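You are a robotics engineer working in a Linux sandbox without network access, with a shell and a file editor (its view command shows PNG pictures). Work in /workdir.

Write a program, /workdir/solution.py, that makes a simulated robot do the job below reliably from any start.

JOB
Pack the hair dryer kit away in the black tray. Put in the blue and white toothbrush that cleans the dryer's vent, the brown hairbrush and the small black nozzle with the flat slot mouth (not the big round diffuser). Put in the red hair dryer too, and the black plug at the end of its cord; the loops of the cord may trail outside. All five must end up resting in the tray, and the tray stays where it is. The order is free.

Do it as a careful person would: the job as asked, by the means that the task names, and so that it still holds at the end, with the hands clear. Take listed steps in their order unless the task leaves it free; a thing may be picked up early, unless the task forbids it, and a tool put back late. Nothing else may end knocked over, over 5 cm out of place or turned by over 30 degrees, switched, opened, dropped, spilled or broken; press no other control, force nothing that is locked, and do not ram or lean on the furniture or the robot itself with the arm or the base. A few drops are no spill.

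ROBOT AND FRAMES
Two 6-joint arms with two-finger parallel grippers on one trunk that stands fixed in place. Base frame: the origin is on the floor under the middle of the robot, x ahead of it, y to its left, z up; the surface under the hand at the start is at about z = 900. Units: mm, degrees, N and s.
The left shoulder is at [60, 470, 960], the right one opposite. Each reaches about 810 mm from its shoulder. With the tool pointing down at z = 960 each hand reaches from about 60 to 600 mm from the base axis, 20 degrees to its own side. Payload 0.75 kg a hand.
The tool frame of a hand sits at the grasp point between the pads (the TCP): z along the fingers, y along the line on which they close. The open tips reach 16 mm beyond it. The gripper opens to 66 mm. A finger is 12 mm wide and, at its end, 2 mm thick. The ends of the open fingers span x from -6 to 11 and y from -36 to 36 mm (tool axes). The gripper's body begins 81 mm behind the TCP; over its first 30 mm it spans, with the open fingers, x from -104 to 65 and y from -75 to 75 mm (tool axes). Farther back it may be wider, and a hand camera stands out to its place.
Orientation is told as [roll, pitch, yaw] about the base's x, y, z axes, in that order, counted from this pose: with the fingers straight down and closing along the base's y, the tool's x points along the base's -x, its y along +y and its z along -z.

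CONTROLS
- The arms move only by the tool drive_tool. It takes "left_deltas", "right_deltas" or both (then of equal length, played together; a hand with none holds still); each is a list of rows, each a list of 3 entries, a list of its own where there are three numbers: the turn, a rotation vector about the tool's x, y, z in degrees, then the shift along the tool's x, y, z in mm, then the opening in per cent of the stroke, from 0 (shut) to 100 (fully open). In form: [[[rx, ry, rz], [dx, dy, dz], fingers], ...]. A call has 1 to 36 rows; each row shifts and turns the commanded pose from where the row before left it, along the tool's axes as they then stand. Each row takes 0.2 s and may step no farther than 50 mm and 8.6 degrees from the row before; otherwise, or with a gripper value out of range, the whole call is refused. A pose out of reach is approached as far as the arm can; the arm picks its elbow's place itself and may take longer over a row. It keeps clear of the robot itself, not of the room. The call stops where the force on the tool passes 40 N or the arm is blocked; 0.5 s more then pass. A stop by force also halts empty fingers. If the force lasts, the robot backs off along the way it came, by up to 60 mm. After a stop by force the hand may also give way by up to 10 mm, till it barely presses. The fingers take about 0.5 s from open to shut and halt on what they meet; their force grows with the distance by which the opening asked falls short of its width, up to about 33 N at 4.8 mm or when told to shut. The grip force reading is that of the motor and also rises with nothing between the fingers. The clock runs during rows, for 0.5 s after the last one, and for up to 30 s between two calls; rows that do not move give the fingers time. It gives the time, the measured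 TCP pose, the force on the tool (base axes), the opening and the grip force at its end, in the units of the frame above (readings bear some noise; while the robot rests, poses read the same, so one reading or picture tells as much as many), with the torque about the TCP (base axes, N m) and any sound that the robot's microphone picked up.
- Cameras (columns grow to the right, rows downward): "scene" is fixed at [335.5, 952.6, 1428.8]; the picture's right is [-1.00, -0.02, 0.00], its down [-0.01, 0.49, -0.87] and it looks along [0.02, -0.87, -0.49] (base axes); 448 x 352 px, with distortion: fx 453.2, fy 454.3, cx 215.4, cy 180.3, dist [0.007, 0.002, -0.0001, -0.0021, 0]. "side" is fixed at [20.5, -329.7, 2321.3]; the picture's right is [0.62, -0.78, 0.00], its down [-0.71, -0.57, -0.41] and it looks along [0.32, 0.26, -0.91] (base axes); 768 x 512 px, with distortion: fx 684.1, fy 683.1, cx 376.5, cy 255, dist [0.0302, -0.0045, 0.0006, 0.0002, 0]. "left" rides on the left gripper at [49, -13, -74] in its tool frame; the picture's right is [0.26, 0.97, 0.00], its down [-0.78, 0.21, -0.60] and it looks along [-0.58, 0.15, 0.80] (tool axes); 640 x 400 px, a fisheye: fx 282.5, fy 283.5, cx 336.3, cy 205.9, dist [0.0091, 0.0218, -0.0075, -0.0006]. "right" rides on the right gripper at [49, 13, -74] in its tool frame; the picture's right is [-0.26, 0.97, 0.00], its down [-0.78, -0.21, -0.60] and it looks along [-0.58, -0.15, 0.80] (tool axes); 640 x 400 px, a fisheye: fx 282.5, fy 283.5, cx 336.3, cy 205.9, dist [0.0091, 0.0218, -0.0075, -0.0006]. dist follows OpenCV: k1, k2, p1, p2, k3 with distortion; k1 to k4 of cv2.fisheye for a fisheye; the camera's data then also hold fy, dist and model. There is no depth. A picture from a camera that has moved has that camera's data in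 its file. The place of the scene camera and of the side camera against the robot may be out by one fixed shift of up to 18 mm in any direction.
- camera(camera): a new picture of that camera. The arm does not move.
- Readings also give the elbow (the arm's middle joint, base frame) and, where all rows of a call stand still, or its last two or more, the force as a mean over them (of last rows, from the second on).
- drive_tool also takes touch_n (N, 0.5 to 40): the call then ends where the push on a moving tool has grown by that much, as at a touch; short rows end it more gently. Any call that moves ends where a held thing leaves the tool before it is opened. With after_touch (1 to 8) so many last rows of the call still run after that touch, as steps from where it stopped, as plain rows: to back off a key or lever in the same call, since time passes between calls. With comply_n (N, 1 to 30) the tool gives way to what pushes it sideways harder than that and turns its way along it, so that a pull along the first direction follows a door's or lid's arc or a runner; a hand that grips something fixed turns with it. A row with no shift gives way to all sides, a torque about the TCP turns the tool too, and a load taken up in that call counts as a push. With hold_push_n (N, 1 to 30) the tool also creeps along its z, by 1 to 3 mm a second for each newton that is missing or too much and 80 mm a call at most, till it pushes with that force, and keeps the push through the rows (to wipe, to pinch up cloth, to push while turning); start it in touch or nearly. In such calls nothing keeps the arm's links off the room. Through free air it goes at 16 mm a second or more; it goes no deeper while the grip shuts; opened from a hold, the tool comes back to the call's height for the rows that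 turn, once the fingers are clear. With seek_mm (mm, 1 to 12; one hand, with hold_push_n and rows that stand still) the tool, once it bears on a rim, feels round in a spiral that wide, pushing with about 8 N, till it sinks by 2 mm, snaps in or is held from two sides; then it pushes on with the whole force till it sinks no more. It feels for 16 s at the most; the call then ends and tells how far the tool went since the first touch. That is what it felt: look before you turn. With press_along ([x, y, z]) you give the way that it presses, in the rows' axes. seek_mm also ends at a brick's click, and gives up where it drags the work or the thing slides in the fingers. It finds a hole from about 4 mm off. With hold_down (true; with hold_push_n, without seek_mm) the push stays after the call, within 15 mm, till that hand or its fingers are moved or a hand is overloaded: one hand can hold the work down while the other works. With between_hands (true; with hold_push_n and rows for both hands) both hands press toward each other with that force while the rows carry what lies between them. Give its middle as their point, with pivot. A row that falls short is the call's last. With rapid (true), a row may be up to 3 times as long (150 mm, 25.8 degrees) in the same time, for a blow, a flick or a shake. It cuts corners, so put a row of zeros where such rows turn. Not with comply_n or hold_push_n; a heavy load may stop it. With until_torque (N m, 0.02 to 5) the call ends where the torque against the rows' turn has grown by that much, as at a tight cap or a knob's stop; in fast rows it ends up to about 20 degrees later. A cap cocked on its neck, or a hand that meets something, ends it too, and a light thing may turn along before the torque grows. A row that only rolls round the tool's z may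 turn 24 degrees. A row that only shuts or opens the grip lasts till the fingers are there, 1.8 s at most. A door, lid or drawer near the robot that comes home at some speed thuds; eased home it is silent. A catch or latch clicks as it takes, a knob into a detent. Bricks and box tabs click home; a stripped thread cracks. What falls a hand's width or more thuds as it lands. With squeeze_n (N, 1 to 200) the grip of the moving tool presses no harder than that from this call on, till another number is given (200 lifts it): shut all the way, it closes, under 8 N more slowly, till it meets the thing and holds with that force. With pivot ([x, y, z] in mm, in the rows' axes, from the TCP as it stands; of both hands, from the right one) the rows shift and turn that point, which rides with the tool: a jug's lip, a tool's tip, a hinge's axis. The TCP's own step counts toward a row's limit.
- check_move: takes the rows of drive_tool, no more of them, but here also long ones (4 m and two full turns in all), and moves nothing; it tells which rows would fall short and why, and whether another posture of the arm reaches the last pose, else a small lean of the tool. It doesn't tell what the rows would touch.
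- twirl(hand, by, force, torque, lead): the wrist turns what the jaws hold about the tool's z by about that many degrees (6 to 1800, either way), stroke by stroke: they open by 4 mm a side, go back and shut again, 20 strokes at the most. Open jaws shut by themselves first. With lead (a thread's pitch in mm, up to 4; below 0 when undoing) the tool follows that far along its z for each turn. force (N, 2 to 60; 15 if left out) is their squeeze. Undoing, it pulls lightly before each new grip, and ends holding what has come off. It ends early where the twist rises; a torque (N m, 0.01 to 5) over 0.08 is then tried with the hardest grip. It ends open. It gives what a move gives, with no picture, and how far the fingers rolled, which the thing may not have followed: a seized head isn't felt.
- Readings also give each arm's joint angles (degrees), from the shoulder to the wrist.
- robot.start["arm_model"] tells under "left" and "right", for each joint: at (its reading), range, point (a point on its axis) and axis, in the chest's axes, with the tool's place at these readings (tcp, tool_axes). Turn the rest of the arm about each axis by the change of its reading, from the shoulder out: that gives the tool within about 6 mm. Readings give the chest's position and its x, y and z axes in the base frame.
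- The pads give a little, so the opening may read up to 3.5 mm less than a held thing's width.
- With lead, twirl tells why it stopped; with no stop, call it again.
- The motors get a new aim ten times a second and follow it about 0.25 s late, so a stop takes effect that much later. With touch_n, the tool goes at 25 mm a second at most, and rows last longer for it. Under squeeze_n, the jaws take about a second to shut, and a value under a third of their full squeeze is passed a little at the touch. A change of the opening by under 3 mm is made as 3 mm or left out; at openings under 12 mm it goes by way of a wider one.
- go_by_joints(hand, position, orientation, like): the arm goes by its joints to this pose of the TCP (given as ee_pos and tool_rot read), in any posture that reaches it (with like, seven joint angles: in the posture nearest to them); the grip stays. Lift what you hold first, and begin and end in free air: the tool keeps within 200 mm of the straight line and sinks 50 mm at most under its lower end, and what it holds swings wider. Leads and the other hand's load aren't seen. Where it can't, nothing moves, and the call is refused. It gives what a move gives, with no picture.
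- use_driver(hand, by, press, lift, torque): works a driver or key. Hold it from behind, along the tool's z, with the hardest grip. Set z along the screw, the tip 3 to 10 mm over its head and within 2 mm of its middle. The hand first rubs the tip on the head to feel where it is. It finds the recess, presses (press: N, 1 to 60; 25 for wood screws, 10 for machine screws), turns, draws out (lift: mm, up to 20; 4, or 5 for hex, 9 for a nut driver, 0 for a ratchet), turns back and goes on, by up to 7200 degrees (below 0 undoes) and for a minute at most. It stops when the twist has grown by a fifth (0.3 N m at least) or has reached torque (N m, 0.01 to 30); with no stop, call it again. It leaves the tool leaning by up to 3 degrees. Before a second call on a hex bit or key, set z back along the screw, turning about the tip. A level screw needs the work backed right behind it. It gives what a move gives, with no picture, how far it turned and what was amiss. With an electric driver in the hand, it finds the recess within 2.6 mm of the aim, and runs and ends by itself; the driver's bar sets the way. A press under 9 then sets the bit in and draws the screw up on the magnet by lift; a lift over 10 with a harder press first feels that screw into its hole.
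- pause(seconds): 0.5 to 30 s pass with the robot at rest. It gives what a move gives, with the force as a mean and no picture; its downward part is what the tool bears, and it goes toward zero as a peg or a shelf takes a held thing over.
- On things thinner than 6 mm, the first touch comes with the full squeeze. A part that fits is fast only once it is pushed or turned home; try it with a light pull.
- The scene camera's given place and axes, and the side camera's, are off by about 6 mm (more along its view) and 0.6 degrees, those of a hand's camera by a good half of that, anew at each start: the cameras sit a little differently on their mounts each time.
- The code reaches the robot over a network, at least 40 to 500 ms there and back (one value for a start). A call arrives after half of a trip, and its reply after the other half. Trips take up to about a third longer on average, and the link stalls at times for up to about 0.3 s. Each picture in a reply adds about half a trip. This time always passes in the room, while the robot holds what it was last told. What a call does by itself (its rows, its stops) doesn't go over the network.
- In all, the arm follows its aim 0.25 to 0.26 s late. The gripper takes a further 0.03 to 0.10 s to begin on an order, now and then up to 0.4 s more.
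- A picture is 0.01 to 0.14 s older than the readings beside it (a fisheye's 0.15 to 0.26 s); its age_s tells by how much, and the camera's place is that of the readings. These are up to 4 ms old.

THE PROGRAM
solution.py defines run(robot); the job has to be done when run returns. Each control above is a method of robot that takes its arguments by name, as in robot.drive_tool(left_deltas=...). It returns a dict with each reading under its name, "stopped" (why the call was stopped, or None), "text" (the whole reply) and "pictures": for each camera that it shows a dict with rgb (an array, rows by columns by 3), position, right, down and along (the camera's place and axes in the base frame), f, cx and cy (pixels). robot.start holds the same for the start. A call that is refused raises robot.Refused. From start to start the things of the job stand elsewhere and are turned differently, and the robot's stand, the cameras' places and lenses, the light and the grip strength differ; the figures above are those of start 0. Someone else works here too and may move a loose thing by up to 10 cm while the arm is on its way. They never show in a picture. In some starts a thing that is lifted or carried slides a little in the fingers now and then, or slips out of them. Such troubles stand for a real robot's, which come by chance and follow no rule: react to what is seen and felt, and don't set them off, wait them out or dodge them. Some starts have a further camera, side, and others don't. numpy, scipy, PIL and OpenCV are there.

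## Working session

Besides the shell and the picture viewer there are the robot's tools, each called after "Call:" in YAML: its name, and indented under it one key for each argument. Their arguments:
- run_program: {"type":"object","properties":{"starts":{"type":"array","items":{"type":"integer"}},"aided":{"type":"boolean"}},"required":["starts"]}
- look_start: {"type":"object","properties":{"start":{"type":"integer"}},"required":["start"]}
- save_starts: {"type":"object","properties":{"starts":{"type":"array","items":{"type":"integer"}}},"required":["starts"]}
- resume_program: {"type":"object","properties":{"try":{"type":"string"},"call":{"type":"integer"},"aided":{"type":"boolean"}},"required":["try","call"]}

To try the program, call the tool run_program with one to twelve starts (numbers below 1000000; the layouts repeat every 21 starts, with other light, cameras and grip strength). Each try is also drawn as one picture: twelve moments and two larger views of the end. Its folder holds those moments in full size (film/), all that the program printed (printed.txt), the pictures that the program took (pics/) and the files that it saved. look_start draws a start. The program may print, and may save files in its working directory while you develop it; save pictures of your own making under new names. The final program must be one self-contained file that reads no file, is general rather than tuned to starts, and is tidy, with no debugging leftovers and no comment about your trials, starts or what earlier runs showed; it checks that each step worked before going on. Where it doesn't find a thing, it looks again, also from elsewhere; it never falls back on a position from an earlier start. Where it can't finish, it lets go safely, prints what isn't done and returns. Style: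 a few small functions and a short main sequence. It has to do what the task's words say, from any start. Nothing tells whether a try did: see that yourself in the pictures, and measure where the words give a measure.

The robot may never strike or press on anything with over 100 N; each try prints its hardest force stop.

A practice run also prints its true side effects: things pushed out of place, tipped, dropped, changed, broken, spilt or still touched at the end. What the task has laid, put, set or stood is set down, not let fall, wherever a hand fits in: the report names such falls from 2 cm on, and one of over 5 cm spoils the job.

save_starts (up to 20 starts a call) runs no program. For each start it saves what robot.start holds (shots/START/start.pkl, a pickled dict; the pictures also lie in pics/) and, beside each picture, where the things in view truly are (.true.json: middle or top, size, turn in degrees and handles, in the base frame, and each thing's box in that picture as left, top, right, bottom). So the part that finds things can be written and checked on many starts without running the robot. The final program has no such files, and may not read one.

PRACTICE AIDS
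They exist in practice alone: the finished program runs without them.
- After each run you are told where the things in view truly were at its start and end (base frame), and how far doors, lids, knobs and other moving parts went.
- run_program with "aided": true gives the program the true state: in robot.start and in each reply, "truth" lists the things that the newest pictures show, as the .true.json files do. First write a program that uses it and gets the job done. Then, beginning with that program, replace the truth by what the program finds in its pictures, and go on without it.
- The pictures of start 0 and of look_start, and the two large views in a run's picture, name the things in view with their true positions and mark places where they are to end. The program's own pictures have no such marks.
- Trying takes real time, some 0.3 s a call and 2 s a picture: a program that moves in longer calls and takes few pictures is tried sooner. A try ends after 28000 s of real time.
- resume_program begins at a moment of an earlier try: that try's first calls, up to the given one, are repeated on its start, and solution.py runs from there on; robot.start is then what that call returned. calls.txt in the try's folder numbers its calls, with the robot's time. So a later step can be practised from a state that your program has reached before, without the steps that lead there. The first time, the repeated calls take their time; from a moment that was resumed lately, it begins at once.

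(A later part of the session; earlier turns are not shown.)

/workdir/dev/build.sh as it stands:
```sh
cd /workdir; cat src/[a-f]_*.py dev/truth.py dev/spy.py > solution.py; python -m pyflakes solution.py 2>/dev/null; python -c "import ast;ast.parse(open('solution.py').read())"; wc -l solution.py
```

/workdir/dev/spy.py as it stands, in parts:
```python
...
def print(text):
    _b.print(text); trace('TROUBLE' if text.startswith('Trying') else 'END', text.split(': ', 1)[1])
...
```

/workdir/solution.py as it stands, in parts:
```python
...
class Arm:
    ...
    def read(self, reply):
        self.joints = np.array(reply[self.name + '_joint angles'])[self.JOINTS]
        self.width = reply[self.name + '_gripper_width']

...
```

```bash
cd /workdir; sed -n 780,1110p solution.py; cat dev/spy.py; cat dev/truth.py | head -30; cat dev/tr.sh dev/e6.py
```

```text
        with suppress(Trouble):
            rest.append(Choices(scene, other))
    extra = arrange([own] + rest, scene.tray)
    for (arm, (grasps, cost)), k in product(own.grasps.items(), np.argsort(own.cost + extra)[:400]):
        goal = own.places[k]
        total = cost + hand_cost(arm, hand_at(goal, grasps, FLOOR), thing.width + 14, own.relief, FLOOR)
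        plans.append(Plan(total.min() + own.place_cost[k] + extra[k], thing, arm, grasps[total.argmin()], goal, 0))
    best = plans[0]._replace(cost=np.inf)
    for plan in sorted(plans, key=first)[:40]:
        if plan.cost < best.cost:
            carrying = route(plan, scene.grasp_pose(plan), own.relief)[0]
            best = min(best, plan._replace(cost=plan.cost + carrying, carrying=carrying), key=first)
    if thing is DRYER and best.cost > 30 and not overhang and rim_gap(scene.tray, scene.where[DRYER][:2]) < -50:
        return plan_move(scene, thing, [], overhang=True)
    if best.cost > UNREACHABLE:
        raise Trouble(f'there is no way to bring the {thing.name} into the tray')
    return best


def plan_push(scene, thing):
    """For a thing with no room for a finger at one side: where to set the shut fingertips there to push it clear."""
    def room(side):
        return relief.room(from_frame(place, footprint(thing) + (0, 20 * side)), surface).clip(0, 30).sum()

    place, relief = scene.where[thing], Relief(scene.tray, scene.others(thing))
    surface, pushes = rest_height(scene.tray, place), []
    asides = min(-1, 1, key=room) * np.arange(2, 46, 2)
    ways = np.array(list(product(thing.slides, asides, (0, 180), (0, 15, 30), range(-24, 25, 12))))
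    slide, aside = ways[:, :2].T
    under = cv2.blur(profile(thing), (3, 5))[80 + aside // 2, 80 + slide // 2]
    grasps = np.c_[slide, under + 3, ways[:, 2:]]
    poses = backed(hand_at(from_frame(place, np.c_[0 * aside, aside, 0 * aside + place[2]]), grasps, surface), 16)
    cost = 4 * under + np.abs(ways * (.03, .2, 0, .1, .1)).sum(1) + RANDOM.uniform(0, 2 * scene.tries[thing], len(ways))
    for arm in scene.arms:
        total = cost + hand_cost(arm, poses, 0, relief, surface)
        pushes.append(Push(total.min(), thing, arm, grasps[total.argmin()], aside[total.argmin()]))
    return min(pushes, key=first)


def next_move(scene):
    """The plan to push a hemmed-in thing clear, else to pack the first thing that can be carried low, or lowest."""
    todo, plans = [thing for thing in scene.unpacked() if thing in scene.where and scene.tries[thing] < 7], []
    for thing in todo:
        if not free_grasps(scene, thing) and (plan := plan_push(scene, thing)).cost < BLOCKED:
            return plan
    for thing in todo:
        with suppress(Trouble):
            plans.append(plan_move(scene, thing, [other for other in todo if other is not thing]))
            if plans[-1].carrying < 8:
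                break
    return min(plans, key=lambda plan: plan.carrying, default=None)


# ---------------------------------------------------------------- handling

def above(arm, pose):
    """The pose drawn back to the safe height."""
    return arm.within_reach(backed(pose, max(SAFE - pose[2], 0) / -tool_axes(pose)[2, 2]), 585)


def travel(arm, goal):
    """Takes the empty hand up, over to the goal and down to it."""
    if arm.pose[2] < SAFE - 15:
        arm.move(above(arm, arm.pose), step=20)
    arm.opening = STROKE
    arm.move(above(arm, goal))
    if goal[2] < SAFE:
        arm.move(goal, step=20)


def park(arm):
    pose = np.r_[arm.shoulder[:2] + [230, 60 * arm.side], 1100, 0, 0, 0]
    if np.linalg.norm(arm.pose[:3] - pose[:3]) > 30:
        travel(arm, pose)


def look(arm):
    arm.read(arm.robot.pause(seconds=.5))
    return View(arm, arm.robot.camera(camera=arm.name)['pictures'][arm.name])


def tour(arm, poses, middle=(0, 0)):
    """Views from poses, which are given for the left arm and counted from the middle."""
    views = []
    for pose in np.array(poses) * [1, arm.side, 1, arm.side, 1, arm.side] + [*middle[:2], 0, 0, 0, 0]:
        with suppress(Trouble):
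            travel(arm, arm.within_reach(pose, 575))
            views.append(look(arm))
    return views or [look(arm)]


def holds(arm, thing):
    return arm.opening == 0 and .45 < arm.width / thing.width < 1.3


def take(arm, thing, pose):
    """Comes down round a thing in steps that correct each other, and shuts the fingers on it."""
    arm.opening = thing.opening
    for distance, allowed in (32, 25), (18, 12), (7, 12), (0, 10), (0, 10), (0, 7.5):
        if arm.pose[2] < pose[2] + 1.5:
            break
        if arm.move(backed(pose, distance), step=8) > allowed:
            raise Trouble(f'the fingers met something over the {thing.name}')
    arm.set_fingers(0)
    if not holds(arm, thing):
        raise Trouble(f'the {thing.name} is not in the fingers')


def carry(arm, thing, pose, step):
    arm.move(arm.within_reach(pose), step)
    if not holds(arm, thing):
        raise Trouble(f'the {thing.name} has slipped')


def bring(plan, relief):
    """Lifts the held thing just clear of what is in its way, carries it over and sets it down.

    A long thing is watched on the way: if one end sinks, the hand goes higher by as much."""
    arm, thing, start = plan.arm, plan.thing, plan.arm.pose
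    corners, taken = route(plan, start, relief)[1], look(arm) if thing.swings else None
    length, extra = np.abs(footprint(thing)[:, 0] - plan.grasp[0]).max(), 0
    carry(arm, thing, raised(start, 15), step=8)
    for pose in [corners[0]] + [pose for a, b in pairwise(corners) for pose in arm.path(a, b, 45 if taken else 110)]:
        carry(arm, thing, raised(pose, extra), step=20)
        sunk = length * np.sin(np.radians(swing(thing, plan.grasp[3], taken, look(arm)))) if taken else 0
        if (needed := min(abs(sunk), pose[2] - start[2]) - 8) > extra + 4:
            extra = needed
            carry(arm, thing, raised(pose, extra), step=20)
    for height in 21, 11, 5, 1:
        carry(arm, thing, hand_at(plan.goal, plan.grasp, FLOOR + height), step=8)


def let_go(plan, relief):
    """Opens the fingers a little and draws back. A thing that is still in the air is lowered first."""
    arm, thing = plan.arm, plan.thing
    under = relief.height(from_frame(held_at(arm.pose, plan.grasp), footprint(thing)), 0).max()
    if holds(arm, thing) and (height := arm.pose[2] - plan.grasp[1] - under) > 8:
        with suppress(Trouble):
            arm.move(raised(arm.pose, -height), step=6)
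    arm.set_fingers(min(max(arm.width, thing.width) + 14, STROKE))
    arm.move(arm.within_reach(backed(arm.pose, 35)), step=10)


def push(arm, pose, shift):
    """Sets the shut fingertips down at the pose, sweeps them along and lifts them."""
    arm.opening = 0
    try:
        for height, allowed in (45, 25), (30, 12), (18, 8), (10, 8), (4, 12), (0, 12):
            if arm.move(raised(pose, height), step=8) > allowed:
                raise Trouble('the fingertips met something')
        arm.move(raised(pose + np.r_[shift, 0, 0, 0, 0], max(arm.pose[2] - pose[2], 0)), step=4)
    finally:
        arm.move(arm.within_reach(raised(arm.pose, 40)), step=10)


# ---------------------------------------------------------------- the job

# The left hand's poses for looking over the counter, and, counted from the tray's middle, for looking at the tray.
SWEEP = [(250, 380, 1170, 0, 5, 0), (300, 380, 1170, 0, 28, 0), (450, 370, 1120, 0, 32, 0),
         (400, 260, 1120, 90, 0, 0), (330, 150, 1120, -10, 15, 0)]
ROUND_TRAY = [(-170, 20, 1110, -10, 20, 0), (-70, 50, 1090, -75, 12, 0), (-80, 80, 1080, -130, 0, 10),
              (-40, 130, 1090, -30, 25, 0), (-70, 40, 1090, 50, 0, -10)]


class Scene:
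    """The arms, and what is known of the tray and the things."""

    def __init__(self, robot):
        self.arms = [Arm(robot, 'left'), Arm(robot, 'right')]
        self.tray = None
        self.where, self.last = {}, {}             # where the things are, and where they were before that
        self.handled, self.packed = set(), set()   # the things touched so far, and those seen in the tray
        self.unchecked = None                      # the move whose result is still to be looked at
        self.tries, self.surveys = Counter(), 0

    def use(self, arm):
        for other in self.arms:
            if other is not arm:
                park(other)
        return arm

    def others(self, thing):
        cord = [(CORD, self.where[PLUG])] if PLUG in self.where and thing not in (PLUG, DRYER) else []
        return cord + [(other, place) for other, place in self.where.items() if other is not thing]

    def grasp_pose(self, plan):
        return hand_at(self.where[plan.thing], plan.grasp, rest_height(self.tray, self.where[plan.thing]))

    def unpacked(self):
        """The things not seen within the rim. One that has been seen there is allowed a greater error of sight."""
        self.packed = {thing for thing, place in self.where.items() if rim_gap(
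            self.tray, from_frame(place, footprint(thing))).min() > (-22 if thing in self.packed else -13)}
        return [thing for thing in KIT if thing not in self.packed]

    def note(self, thing, sightings):
        """Takes the best sighting for the thing's place, if in doubt the nearest; with no good one, it is lost."""
        before = self.last[thing] = self.where.pop(thing, self.last.get(thing, np.zeros(3)))
        good = []
        for score, place in sightings:
            if thing is NOZZLE:   # it is the same when turned round
                place[2] = before[2] + wrap(2 * (place[2] - before[2])) / 2
            score += .12 * max(1 - apart(place, before) / 100, 0)
            score -= .2 * (thing not in self.handled and rim_gap(self.tray, place[:2]) > 0)
            if score > thing.enough and not mistaken(thing, place, self.others(thing)):
                good.append((score, place))
        if good:
            self.where[thing] = max(good, key=first)[1]

    def follow(self, thing, views):
        self.note(thing, locate(thing, views, self.tray, self.where[thing], 100))

    def follow_tray(self, views):
        """Fits the tray anew; if it has gone from its place, everything has to be found again."""
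        guesses = (self.tray, GATES[3:]), (self.tray, GATES), (spot_tray(views), GATES)
        agreeing, tray = max((fit_tray(views, guess, ERRORS / 1e3, gates) for guess, gates in guesses), key=first)
        if agreeing < AGREEING:
            self.last, self.where, self.unchecked = self.last | self.where, {}, None
            raise Trouble('the tray is not where it was')
        self.tray = tray


def peek(scene, place, turn=0):
    """A view from close over a place, by the nearer hand."""
    arm = scene.use(min(scene.arms, key=lambda arm: np.linalg.norm(place[:2] - arm.shoulder[:2])))
    x, y = place[:2] - arm.shoulder[:2]
    travel(arm, above(arm, np.r_[place[:2], RIM - 10, np.degrees(np.arctan2(y, x)) + turn, 10, 0]))
    return look(arm)


def find(scene, thing, views):
    """Searches the views for a thing; failing that, looks closely where it last was and where it most likely is."""
    sightings = ranked(search(thing, views, scene.tray, scene.others(thing)))
    scene.note(thing, sightings)
    likely = [place for _, place in sightings if not mistaken(thing, place, scene.others(thing))]
    for place in scene.last[thing], *likely[:1]:
        if thing not in scene.where and place.any():
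            scene.note(thing, locate(thing, [peek(scene, place, RANDOM.uniform(-45, 45))], scene.tray, place, 100))


def survey(scene):
    """Looks over the counter with both hands, calibrates them on the tray and finds the things that are missing."""
    scene.surveys += 1
    views = []
    for arm in scene.arms:
        sweep = tour(scene.use(arm), SWEEP)
        place_camera(sweep)
        views += sweep
    tray = spot_tray(views)
    for arm in scene.arms[::-1]:
        views += tour(scene.use(arm), ROUND_TRAY, tray)
    agreeing, tray = fit_tray(views, tray, ERRORS if scene.tray is None else ERRORS / 5)
    if agreeing < AGREEING:
        raise Trouble('the tray is not found')
    scene.tray = tray
    for thing in BY_SIZE:
        if thing not in scene.where:
            find(scene, thing, views)


def inspect(scene):
    """Looks at the tray from all round, at what lies in or by it, and at what was just handled."""
    arm, handled = scene.use(scene.unchecked.arm), scene.unchecked.thing
    travel(arm, above(arm, arm.pose))
    views = [look(arm)] + tour(arm, ROUND_TRAY[:4], scene.tray)
    scene.follow_tray(views)
    for thing in BY_SIZE:
        if thing in scene.where and (thing is handled or rim_gap(scene.tray, scene.where[thing][:2]) > -50):
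            scene.follow(thing, [peek(scene, scene.where[thing])] if thing.black else views)
    scene.unchecked = None


def aim(scene, plan):
    """Looks at a thing from above and from close by; gives the pose for the grasp if it still lies as planned."""
    def confirm():
        scene.follow(thing, [look(arm)])
        if thing not in scene.where or apart(scene.where[thing], planned) > 22:
            raise Trouble(f'the {thing.name} is not where it was')

    thing, arm, planned = plan.thing, scene.use(plan.arm), scene.where[plan.thing]
    scene.tries[thing] += 1
    travel(arm, above(arm, scene.grasp_pose(plan)))
    confirm()
    arm.move(arm.within_reach(backed(scene.grasp_pose(plan), 65), 595), step=20)
    confirm()
    scene.handled.add(thing)
    scene.unchecked = plan
    return scene.grasp_pose(plan)


def pack(scene, plan):
    """Brings a thing into the tray. Whatever happens, the hand lets go low and draws back."""
    pose, relief = aim(scene, plan), Relief(scene.tray, scene.others(plan.thing))
    try:
        take(plan.arm, plan.thing, pose)
        plan.grasp[1] += plan.arm.pose[2] - pose[2]   # the height at which it is really held
        bring(plan, relief)
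    finally:
        scene.where[plan.thing] = held_at(plan.arm.pose, plan.grasp)
        let_go(plan, relief)


def push_clear(scene, plan):
    """Pushes a thing away from what it lies against."""
    pose = backed(aim(scene, plan), 16)
    across = from_frame((0, 0, scene.where[plan.thing][2]), (0, 1))
    pose[:2] += across * plan.aside
    push(plan.arm, pose, -across * (plan.aside + 20 * np.sign(plan.aside)))


def run(robot):
    scene = Scene(robot)
    for _ in range(70):
        try:
            if scene.unchecked:
                inspect(scene)
            elif len(scene.where) < len(KIT) and scene.surveys < 6:
                survey(scene)
            elif plan := next_move(scene):
                (pack if isinstance(plan, Plan) else push_clear)(scene, plan)
            else:
                break
        except (Trouble, robot.Refused) as trouble:
            print(f'Trying again: {trouble}.')
    for arm in scene.arms:
        with suppress(Trouble, robot.Refused):
            park(arm)
    missing = ', '.join(thing.name for thing in scene.unpacked())
    print(f'Not done: not seen in the tray: {missing}.' if missing else 'Done: all five things lie in the tray.')


import pickle as _pickle, builtins as _b
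_STATE, _LOG, _TRUE = [], [], {}
np.set_printoptions(suppress=True, linewidth=200)
_F = open('trace.txt', 'w')
def trace(*a):
    _b.print(*[np.round(x, 1) if isinstance(x, (np.ndarray, float, np.floating)) else x for x in a], file=_F, flush=True)
def print(text):
    _b.print(text); trace('TROUBLE' if text.startswith('Trying') else 'END', text.split(': ', 1)[1])
def truth(thing):
    return 'TRUE ' + str(np.round(_TRUE.get(thing.name if thing else 'tray', 0)))
def _wrap(owner, name):
    def deco(f):
        old = owner[name] if isinstance(owner, dict) else getattr(owner, name)
        new = lambda *a, **k: f(old, *a, **k)
        owner.__setitem__(name, new) if isinstance(owner, dict) else setattr(owner, name, new)
    return deco
_G = globals()
@_wrap(_G, 'look')
def _(old, arm):
    v = old(arm); _STATE.append((arm.name, arm.errors, arm.eye))
    if len(_STATE) > 20: trace('   look', len(_STATE) - 1, 'call', len(_LOG) - 1, arm.name, arm.pose)
    return v
@_wrap(Scene, 'note')
def _(old, self, thing, sightings):
    sightings = list(sightings); old(self, thing, sightings)
    trace('   note', thing.name, np.round(self.where.get(thing, 0)), truth(thing), '|', *[f'{s.score:.2f} {np.round(s.place)}' for s in ranked(sightings)[:3]])
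_FITS = []
@_wrap(_G, 'fit_tray')
def _(old, views, *a):
    r = old(views, *a); _FITS.append(r)
    if len(views) > 10: trace('survey', r[1], r[0], truth(None), *[x for arm in {v.arm: 0 for v in views} for x in (arm.errors, arm.eye)])
    return r
@_wrap(Scene, 'follow_tray')
def _(old, self, views):
    try: old(self, views)
    finally: n, t = max(_FITS[-3:], key=first); trace('   tray', t, n, truth(None))
@_wrap(_G, 'aim')
def _(old, scene, plan):
    trace('PLAN', plan.thing.name, plan.arm.name, plan.cost, 'grasp', plan.grasp, *(('goal', plan.goal, to_frame(scene.tray, plan.goal)) if isinstance(plan, Plan) else ('aside', plan.aside)))
    return old(scene, plan)
@_wrap(_G, 'take')
def _(old, arm, thing, pose):
    try: old(arm, thing, pose)
    finally: trace('   take', arm.pose - pose); trace('   width', arm.width)
@_wrap(_G, 'bring')
def _(old, plan, relief):
    c = route(plan, plan.arm.pose, relief)[1]; trace('   height', c[0][2] - plan.arm.pose[2], len(c)); old(plan, relief)
@_wrap(_G, 'carry')
def _(old, arm, thing, pose, step):
    try: old(arm, thing, pose, step)
    finally: trace('   bring', pose[:3], arm.pose - pose, arm.width)
@_wrap(_G, 'swing')
def _(old, thing, lean, before, now):
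    angle = old(thing, lean, before, now); t = [t for t in _LOG[-1][-1].get('truth', []) if t['name'] == thing.name]
    trace('   swing', thing.name, angle, 'lean', lean, 'view', len(_STATE) - 1, *(('true', t[0]['tilt'], 'z', t[0]['centre'][2], 'tcp', now.arm.pose[2]) if t else ()))
    return angle
class _Spy:
    def __init__(s, robot):
        s._r = robot; s.start = robot.start; s.Refused = robot.Refused; _LOG.append(('start', {}, robot.start))
    def __getattr__(s, name):
        def call(**kw):
            rep = getattr(s._r, name)(**kw); _LOG.append((name, kw, rep))
            if rep.get('pictures') and 'truth' in rep: _TRUE.update(true_places(rep['truth']))
            return rep
        return call
_run = run
def run(robot):
    try: _run(_Spy(robot))
    except Exception:
        import traceback; trace(traceback.format_exc()); raise
    finally: _pickle.dump(_LOG, open('log.pkl', 'wb')); _pickle.dump(_STATE, open('state.pkl', 'wb'))


def true_places(things):
    T = {t['name']: t for t in things}; out = {}
    def at(t, yaw, u, v=0): return np.r_[from_frame((*t['centre'][:2], yaw), (u, v)), wrap(yaw)]
    if 'accessory tray' in T: t = T['accessory tray']; out['tray'] = at(t, (t['yaw'] + 180) % 180 - 90, 0)
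    if 'hair dryer switch' in T:
        t = T['hair dryer switch']; out['hair dryer'] = at(t, np.degrees(np.arctan2(t['axis'][1], t['axis'][0])) + 182, 9, -5)
    if 'hair dryer plug' in T: t = T['hair dryer plug']; out['plug'] = at(t, t['yaw'] + 90, 0)
    if 'toothbrush' in T: t = T['toothbrush']; out['toothbrush'] = at(t, t['yaw'], -22)
    if 'hairbrush' in T: t = T['hairbrush']; out['hairbrush'] = at(t, t['yaw'], -30)
    if 'concentrator nozzle' in T: t = T['concentrator nozzle']; out['nozzle'] = at(t, t['yaw'], 0)
    return out
grep -v "take\|bring\|look\|width\|height" /workdir/runs/$1/trace.txt | sed 's/\.  */ /g; s/\[ */[/g; s/\.\]/]/g' | cut -c1-${2:-170}
"""final true places in the tray's frame"""
from lib import *
for d in sorted(glob.glob('/workdir/runs/'+sys.argv[1])):
    try: L=pickle.load(open(d+'/log.pkl','rb'))
    except Exception: continue
    T={}
    for e in L:
        r=e[-1]
        if 'truth' in r and r.get('pictures'):
            for t in r['truth']: T[t['name']]=t
    P=true_places(T.values()); tr=P['tray']; p=P['plug']; t=T['hair dryer plug']
    print(d[-12:], 'plug', to_frame(tr,p[:2]), round(wrap(p[2]-tr[2]-180)), 'z',t['centre'][2],'tilt',t['tilt'],'gap',rim_gap(tr,from_frame(p,footprint(PLUG))).min().round(), '| dryer tilt',T['hair dryer']['tilt'], T['hair dryer']['centre'][2], 'gaps',[int(rim_gap(tr,from_frame(P[k.name],footprint(k))).min()) for k in KIT[1:] if k.name in P], 'tilts',[T[n]['tilt'] for n in ('hairbrush','toothbrush','concentrator nozzle')])
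```

```bash
cd /workdir; cat > dev/names.py <<'E'
import symtable, builtins, sys, ast
src=open('/workdir/solution.py').read()
top=symtable.symtable(src,'s','exec')
defined={s.get_name() for s in top.get_symbols() if s.is_assigned() or s.is_imported() or s.is_namespace()}
used=set()
def walk(t):
    for s in t.get_symbols():
        if s.is_referenced() and (s.is_global() or t is top):
            used.add(s.get_name())
            if s.get_name() not in defined and not hasattr(builtins,s.get_name()): print('UNDEFINED',t.get_name(),s.get_name())
        if t is not top and t.get_type()=='function' and s.is_local() and not s.is_referenced() and s.get_name()!='_' and not s.is_free(): print('unused?',t.get_name(),s.get_name())
    for c in t.get_children(): walk(c)
walk(top)
print('unused globals',defined-used)
E
python dev/names.py; bash dev/build.sh
```

```text
unused? part ball
unused? genexpr .0
unused? genexpr .0
unused? tool_axes pose
unused? tool_axes cy
unused? tool_axes sy
unused? genexpr .0
unused? genexpr .0
unused? on_grid pixels
unused? genexpr .0
unused? outline_miss tray
unused? genexpr .0
unused? genexpr .0
unused? genexpr .0
unused? misses errors
unused? genexpr .0
unused? genexpr .0
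unused? best_views centre
unused? match turn
unused? match yaw
unused? genexpr .0
unused? genexpr .0
unused? genexpr .0
unused? genexpr .0
unused? search others
unused? mistaken place
unused? genexpr .0
unused? swing lean
unused? swing now
unused? swing near
unused? swing taken
unused? hand_points opening
unused? arrange corner
unused? arrange cells
unused? arrange attempt
unused? genexpr .0
unused? genexpr .0
unused? route relief
unused? route grasp
unused? genexpr .0
unused? aim planned
unused? genexpr .0
unused globals {'run'}
1193 solution.py
```

Call:
run_program:
  starts: [211,212]
  aided: true

```text
start 211: the program ran to its end; ended at 754 s after 476 calls; force stops 0; side effects: none; picture: runs/023_start211/film.png
truly, at the start (base frame, mm): toothbrush middle [546.0, 265.0, 908.0], turned -16.0 degrees; accessory tray middle [470.0, 80.0, 910.0], turned -90.0 degrees; hairbrush middle [469.0, 493.0, 920.0], turned -36.0 degrees; concentrator nozzle middle [364.0, 280.0, 928.0], turned 154.0 degrees; hair dryer plug middle [376.0, -90.0, 909.0], turned 92.0 degrees; hair dryer middle [600.0, -386.0, 921.0], turned 130.0 degrees; hair dryer cord middle [441.0, -266.0, 905.0]
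truly, at the end (base frame, mm): toothbrush middle [405.0, 141.0, 912.0], turned 1.0 degrees; accessory tray middle [470.0, 80.0, 910.0], turned -90.0 degrees; hairbrush middle [523.0, 164.0, 924.0], turned -10.0 degrees; concentrator nozzle middle [386.0, 64.0, 932.0], turned -32.0 degrees; hair dryer plug middle [336.0, -15.0, 912.0], turned 105.0 degrees; hair dryer middle [491.0, 23.0, 930.0], turned -112.0 degrees; outlet switch middle [646.0, 645.0, 1017.0], turned to -12.0 degrees (shut -12.0, open 12.0); hair dryer cord middle [392.0, -203.0, 909.0]
truly, parts that move: hair dryer switch slides from 0 (shut) to 22 (open) mm: 0 at the start, 0 to 0 on the way, 0 at the end; fan wheel turns from 0 (shut) to 360 (open) degrees: 0 at the start, -1.3 to 0 on the way, -0.9 at the end; outlet switch turns from -12 (shut) to 12 (open) degrees: -12 at the start, -12 to -12 on the way, -12 at the end
Trying again: the hairbrush is not where it was.
Done: all five things lie in the tray.

start 212: the program ran to its end; ended at 611 s after 346 calls; force stops 0; side effects: none; picture: runs/023_start212/film.png
truly, at the start (base frame, mm): toothbrush middle [544.0, 228.0, 908.0], turned 3.0 degrees; accessory tray middle [470.0, 30.0, 910.0], turned -90.0 degrees; hairbrush middle [488.0, 430.0, 920.0], turned -56.0 degrees; concentrator nozzle middle [342.0, 232.0, 928.0], turned -19.0 degrees; hair dryer plug middle [376.0, -140.0, 909.0], turned 92.0 degrees; hair dryer middle [600.0, -436.0, 921.0], turned 130.0 degrees; comb middle [400.0, 950.0, 902.0], turned -90.0 degrees; hair dryer cord middle [441.0, -316.0, 905.0]; outlet switch middle [646.0, 595.0, 1017.0], turned to -12.0 degrees (shut -12.0, open 12.0); diffuser middle [700.0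, 850.0, 939.0], turned -90.0 degrees
truly, at the end (base frame, mm): toothbrush middle [510.0, 118.0, 912.0], turned 0.0 degrees; accessory tray middle [471.0, 28.0, 910.0], turned -90.0 degrees; hairbrush middle [397.0, 40.0, 924.0], turned -50.0 degrees; concentrator nozzle middle [352.0, -21.0, 932.0], turned -88.0 degrees; hair dryer plug middle [340.0, -86.0, 915.0], turned 89.0 degrees; hair dryer middle [548.0, -6.0, 932.0], turned -102.0 degrees; hair dryer cord middle [427.0, -274.0, 910.0]; outlet switch middle [646.0, 595.0, 1017.0], turned to -12.0 degrees (shut -12.0, open 12.0)
truly, parts that move: outlet switch turns from -12 (shut) to 12 (open) degrees: -12 at the start, -12 to -12 on the way, -12 at the end; hair dryer switch slides from 0 (shut) to 22 (open) mm: 0 at the start, 0 to 0 on the way, 0 at the end; right grey cupboard door turns from 0 (shut) to 108 (open) degrees: 0 at the start, 0 to 0 on the way, 0 at the end; fan wheel turns from 0 (shut) to 360 (open) degrees: 0.1 at the start, -0.4 to 0.1 on the way, -0.4 at the end; middle yellow cupboard door turns from 0 (shut) to 108 (open) degrees: 0 at the start, 0 to 0 on the way, 0 at the end
Trying again: the toothbrush is not where it was.
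Done: all five things lie in the tray.
```

```bash
cd /workdir; bash dev/tr.sh 023_start211; cd dev; python e6.py '023*'
```

```text
survey [473 84.8   0.9] 2678 TRUE [470 80 0] [-2.4 -0.2  0.3  3.5  1.1 -0.1  0 -0.2 -0.1] [49.8 -13 -77.8] [0.8 -0.1  0.1 -0.2 -2.5  0.8 -0 -0.1  0 ] [49.7  11.4 -74.6]
   note hair dryer [634 -354 -60] TRUE [620 -361 -59] | 0.71 [634 -354 -60] 0.41 [674 -467 110] 0.37 [644 -368 -66]
   note hairbrush [435 517 -36] TRUE [445 511 -36] | 0.66 [435 517 -36] 0.66 [436 516 -36] 0.30 [589 408 146]
   note toothbrush [518 278 -14] TRUE [525 271 -16] | 0.81 [518 278 -14] 0.80 [522 278 -14] 0.62 [506 282 164]
   note nozzle [362 283 -24] TRUE [364 280 154] | 0.86 [362 283 -24] 0.86 [362 283 -24] 0.80 [362 283 -30]
   note plug [384 -88 -178] TRUE [376 -90 -178] | 0.77 [384 -88 -178] 0.77 [384 -88 -178] 0.42 [326 -89 0]
PLAN plug right 8.2 grasp [0 16.8 180 20 0 ] goal [354.3   2.9 170.9] [-120 -80 170.9]
   note plug [383 -86 -176] TRUE [376 -90 -178] | 0.73 [383 -86 -176] 0.71 [383 -88 -178] 0.24 [470 -144 -34]
   note plug [383 -88 -178] TRUE [376 -90 -178] | 0.72 [383 -88 -178] 0.72 [383 -88 -178] 0.35 [432 -139 -162]
   tray [473.1  84.6   0.7] 860 TRUE [470 80 0]
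   note plug [351 -27 176] TRUE [344 -27 -179] | 0.54 [351 -27 176] 0.20 [297 -26 90] 0.20 [436 -32 174]
PLAN hair dryer right 20.2 grasp [0 26 0 35 8] goal [463.6  44.4  60.7] [-10 -40 60.7]
   note hair dryer [640 -366 -62] TRUE [620 -361 -59] | 0.55 [640 -366 -62] 0.50 [639 -362 -58] 0.24 [612 -310 114]
   note hair dryer [636 -360 -58] TRUE [620 -361 -59] | 0.42 [636 -360 -58] 0.42 [636 -360 -58] 0.36 [720 -426 -110]
   tray [473.1  84.6   0.6] 855 TRUE [470 80 0]
   note hair dryer [464 40 56] TRUE [461 31 59] | 0.51 [464 40 56] 0.50 [464 40 57] 0.33 [564 114 -120]
   note plug [342 -11 -166] TRUE [336 -15 -165] | 0.61 [342 -11 -166] 0.32 [344 -20 178] 0.22 [418 -73 88]
PLAN hairbrush left 11.8 grasp [0 18 180 0 0] goal [492.2 174.8 350.6] [20 90 350.6]
   note hairbrush [436 516 -36] TRUE [445 511 -36] | 0.44 [436 516 -36] 0.44 [436 516 -36] 0.23 [534 441 144]
   note hairbrush [442 595 -22] TRUE [452 588 -22] | 0.45 [442 595 -22] 0.24 [500 494 82] 0.21 [492 558 148]
TROUBLE the hairbrush is not where it was.
PLAN hairbrush left 11.8 grasp [0 18 180 0 0] goal [492.2 174.8 350.6] [20 90 350.6]
   note hairbrush [441 594 -20] TRUE [452 588 -22] | 0.47 [441 594 -20] 0.47 [441 594 -20] 0.28 [499 600 -146]
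   note hairbrush [441 594 -20] TRUE [452 588 -22] | 0.47 [441 594 -20] 0.47 [441 594 -20] 0.22 [414 604 160]
   swing hairbrush 0 lean 0.0 view 41 true 3 z 957.0 tcp 954.6
   swing hairbrush -2 lean 0.0 view 42 true 2 z 955.0 tcp 952.2
   swing hairbrush 0 lean 0.0 view 43 true 3 z 955.0 tcp 953.8
   swing hairbrush 0 lean 0.0 view 44 true 2 z 956.0 tcp 953.3
   swing hairbrush 0 lean 0.0 view 45 true 3 z 956.0 tcp 954.1
   swing hairbrush 0 lean 0.0 view 46 true 2 z 956.0 tcp 953.7
   swing hairbrush 0 lean 0.0 view 47 true 3 z 956.0 tcp 954.6
   swing hairbrush 0 lean 0.0 view 48 true 3 z 956.0 tcp 954.1
   swing hairbrush 0 lean 0.0 view 49 true 3 z 957.0 tcp 954.6
   swing hairbrush 0 lean 0.0 view 50 true 2 z 957.0 tcp 954.8
   swing hairbrush 0 lean 0.0 view 51 true 3 z 954.0 tcp 951.6
   swing hairbrush 0 lean 0.0 view 52 true 2 z 956.0 tcp 953.7
   swing hairbrush 0 lean 0.0 view 53 true 3 z 958.0 tcp 955.9
   swing hairbrush 0 lean 0.0 view 54 true 3 z 955.0 tcp 952.5
   swing hairbrush 0 lean 0.0 view 55 true 3 z 956.0 tcp 953.6
   swing hairbrush 0 lean 0.0 view 56 true 3 z 957.0 tcp 954.6
   swing hairbrush 0 lean 0.0 view 57 true 3 z 956.0 tcp 954.4
   swing hairbrush 0 lean 0.0 view 58 true 3 z 956.0 tcp 952.8
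   swing hairbrush 0 lean 0.0 view 59 true 2 z 956.0 tcp 953.8
   swing hairbrush 0 lean 0.0 view 60 true 3 z 956.0 tcp 953.7
   swing hairbrush 0 lean 0.0 view 61 true 3 z 956.0 tcp 953.2
   swing hairbrush 0 lean 0.0 view 62 true 3 z 957.0 tcp 954.5
   swing hairbrush 0 lean 0.0 view 63 true 2 z 956.0 tcp 953.8
   swing hairbrush 0 lean 0.0 view 64 true 3 z 956.0 tcp 953.7
   swing hairbrush 0 lean 0.0 view 65 true 2 z 955.0 tcp 952.7
   swing hairbrush 0 lean 0.0 view 66 true 3 z 956.0 tcp 954.7
   swing hairbrush 0 lean 0.0 view 67 true 2 z 956.0 tcp 954.1
   swing hairbrush 0 lean 0.0 view 68 true 3 z 956.0 tcp 953.7
   swing hairbrush 0 lean 0.0 view 69 true 3 z 956.0 tcp 953.3
   swing hairbrush -2 lean 0.0 view 70 true 2 z 956.0 tcp 952.9
   swing hairbrush 0 lean 0.0 view 71 true 2 z 956.0 tcp 954.2
   swing hairbrush 0 lean 0.0 view 72 true 3 z 956.0 tcp 954.4
   swing hairbrush 0 lean 0.0 view 73 true 3 z 955.0 tcp 953.4
   swing hairbrush 0 lean 0.0 view 74 true 3 z 957.0 tcp 954.6
   swing hairbrush 0 lean 0.0 view 75 true 2 z 955.0 tcp 952.9
   swing hairbrush 0 lean 0.0 view 76 true 3 z 955.0 tcp 952.4
   swing hairbrush -2 lean 0.0 view 77 true 2 z 956.0 tcp 953.5
   swing hairbrush -2 lean 0.0 view 78 true 3 z 957.0 tcp 954.1
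   swing hairbrush 0 lean 0.0 view 79 true 3 z 956.0 tcp 953.3
   swing hairbrush 0 lean 0.0 view 80 true 3 z 957.0 tcp 954.2
   swing hairbrush -2 lean 0.0 view 81 true 3 z 956.0 tcp 954.1
   swing hairbrush -2 lean 0.0 view 82 true 3 z 955.0 tcp 952.3
   swing hairbrush -4 lean 0.0 view 83 true 3 z 957.0 tcp 953.9
   swing hairbrush -6 lean 0.0 view 84 true 5 z 955.0 tcp 953.7
   swing hairbrush -6 lean 0.0 view 85 true 5 z 961.0 tcp 960.3
   swing hairbrush 0 lean 0.0 view 86 true 5 z 961.0 tcp 960.3
   swing hairbrush 0 lean 0.0 view 87 true 5 z 962.0 tcp 960.4
   swing hairbrush 0 lean 0.0 view 88 true 5 z 961.0 tcp 960.6
   swing hairbrush 0 lean 0.0 view 89 true 5 z 963.0 tcp 961.9
   swing hairbrush 0 lean 0.0 view 90 true 5 z 961.0 tcp 960.1
   tray [473 85.5   0.9] 913 TRUE [470 80 0]
   note hair dryer [465 33 60] TRUE [461 31 59] | 0.47 [465 33 60] 0.46 [467 32 62] 0.30 [543 128 -116]
   note hairbrush [489 175 -8] TRUE [493 169 -10] | 0.63 [489 175 -8] 0.63 [489 176 -9] 0.29 [461 179 172]
   note plug [343 -12 -168] TRUE [336 -15 -165] | 0.61 [343 -12 -168] 0.61 [343 -12 -168] 0.26 [420 -73 86]
PLAN toothbrush left 8.1 grasp [0 14.9  0 5 0 ] goal [382 144 0.9] [-90 60 0.9]
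   note toothbrush [522 278 -16] TRUE [525 271 -16] | 0.99 [522 278 -16] 0.99 [521 278 -16] 0.67 [505 283 164]
   note toothbrush [521 278 -16] TRUE [525 271 -16] | 1.03 [521 278 -16] 1.03 [521 278 -16] 0.67 [505 283 164]
   swing toothbrush 0 lean 5.0 view 100 true 5 z 948.0 tcp 955.4
   swing toothbrush 0 lean 5.0 view 101 true 5 z 945.0 tcp 952.3
   swing toothbrush 0 lean 5.0 view 102 true 5 z 947.0 tcp 954.5
   swing toothbrush 0 lean 5.0 view 103 true 5 z 948.0 tcp 955.6
   swing toothbrush 0 lean 5.0 view 104 true 5 z 947.0 tcp 954.4
   swing toothbrush 0 lean 5.0 view 105 true 5 z 949.0 tcp 955.7
   swing toothbrush 2 lean 5.0 view 106 true 5 z 947.0 tcp 953.6
   swing toothbrush 2 lean 5.0 view 107 true 5 z 949.0 tcp 954.4
   tray [473.4  85.2   0.9] 939 TRUE [470 80 0]
   note hair dryer [465 32 60] TRUE [461 31 59] | 0.57 [465 32 60] 0.57 [465 32 60] 0.25 [556 121 -120]
   note hairbrush [487 175 -8] TRUE [493 169 -10] | 0.75 [487 175 -8] 0.75 [487 174 -8] 0.36 [472 178 -178]
   note toothbrush [383 145 2] TRUE [383 141 1] | 1.11 [383 145 2] 1.08 [383 146 1] 0.69 [363 143 -176]
   note plug [343 -11 -166] TRUE [336 -15 -165] | 0.66 [343 -11 -166] 0.66 [343 -11 -166] 0.26 [419 -73 88]
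PLAN nozzle left 0.0 grasp [0 19 0 0 0] goal [383.7  63.7 150.9] [-90 -20 150.9]
   note nozzle [362 283 -24] TRUE [364 280 154] | 0.89 [362 283 -24] 0.88 [362 283 -26] 0.88 [362 283 -26]
   note nozzle [362 283 -24] TRUE [364 280 154] | 0.88 [362 283 -24] 0.88 [362 283 -24] 0.88 [362 283 -24]
   tray [473.2  85.1   0.9] 904 TRUE [470 80 0]
   note hair dryer [466 31 62] TRUE [461 31 59] | 0.58 [466 31 62] 0.58 [466 31 62] 0.27 [553 123 -120]
   note hairbrush [488 175 -8] TRUE [493 169 -10] | 0.66 [488 175 -8] 0.66 [488 175 -8] 0.29 [469 177 178]
   note toothbrush [381 144 2] TRUE [383 141 1] | 1.08 [381 144 2] 1.07 [384 144 2] 0.53 [471 147 -178]
   note nozzle [387 69 150] TRUE [386 64 -32] | 0.60 [387 69 150] 0.59 [386 70 150] 0.57 [389 68 149]
   note plug [342 -11 -166] TRUE [336 -15 -165] | 0.66 [342 -11 -166] 0.64 [341 -12 -166] 0.25 [419 -74 88]
END all five things lie in the tray.
023_start211 plug [-134.  -95.] 15 z 912.0 tilt 95 gap 5.0 | dryer tilt 98 930.0 gaps [6, 7, 16, 62] tilts [3, 0, 0]
023_start212 plug [-131. -114.] -1 z 915.0 tilt 83 gap -6.0 | dryer tilt 98 932.0 gaps [0, 20, 27, 32] tilts [3, 11, 0]
```

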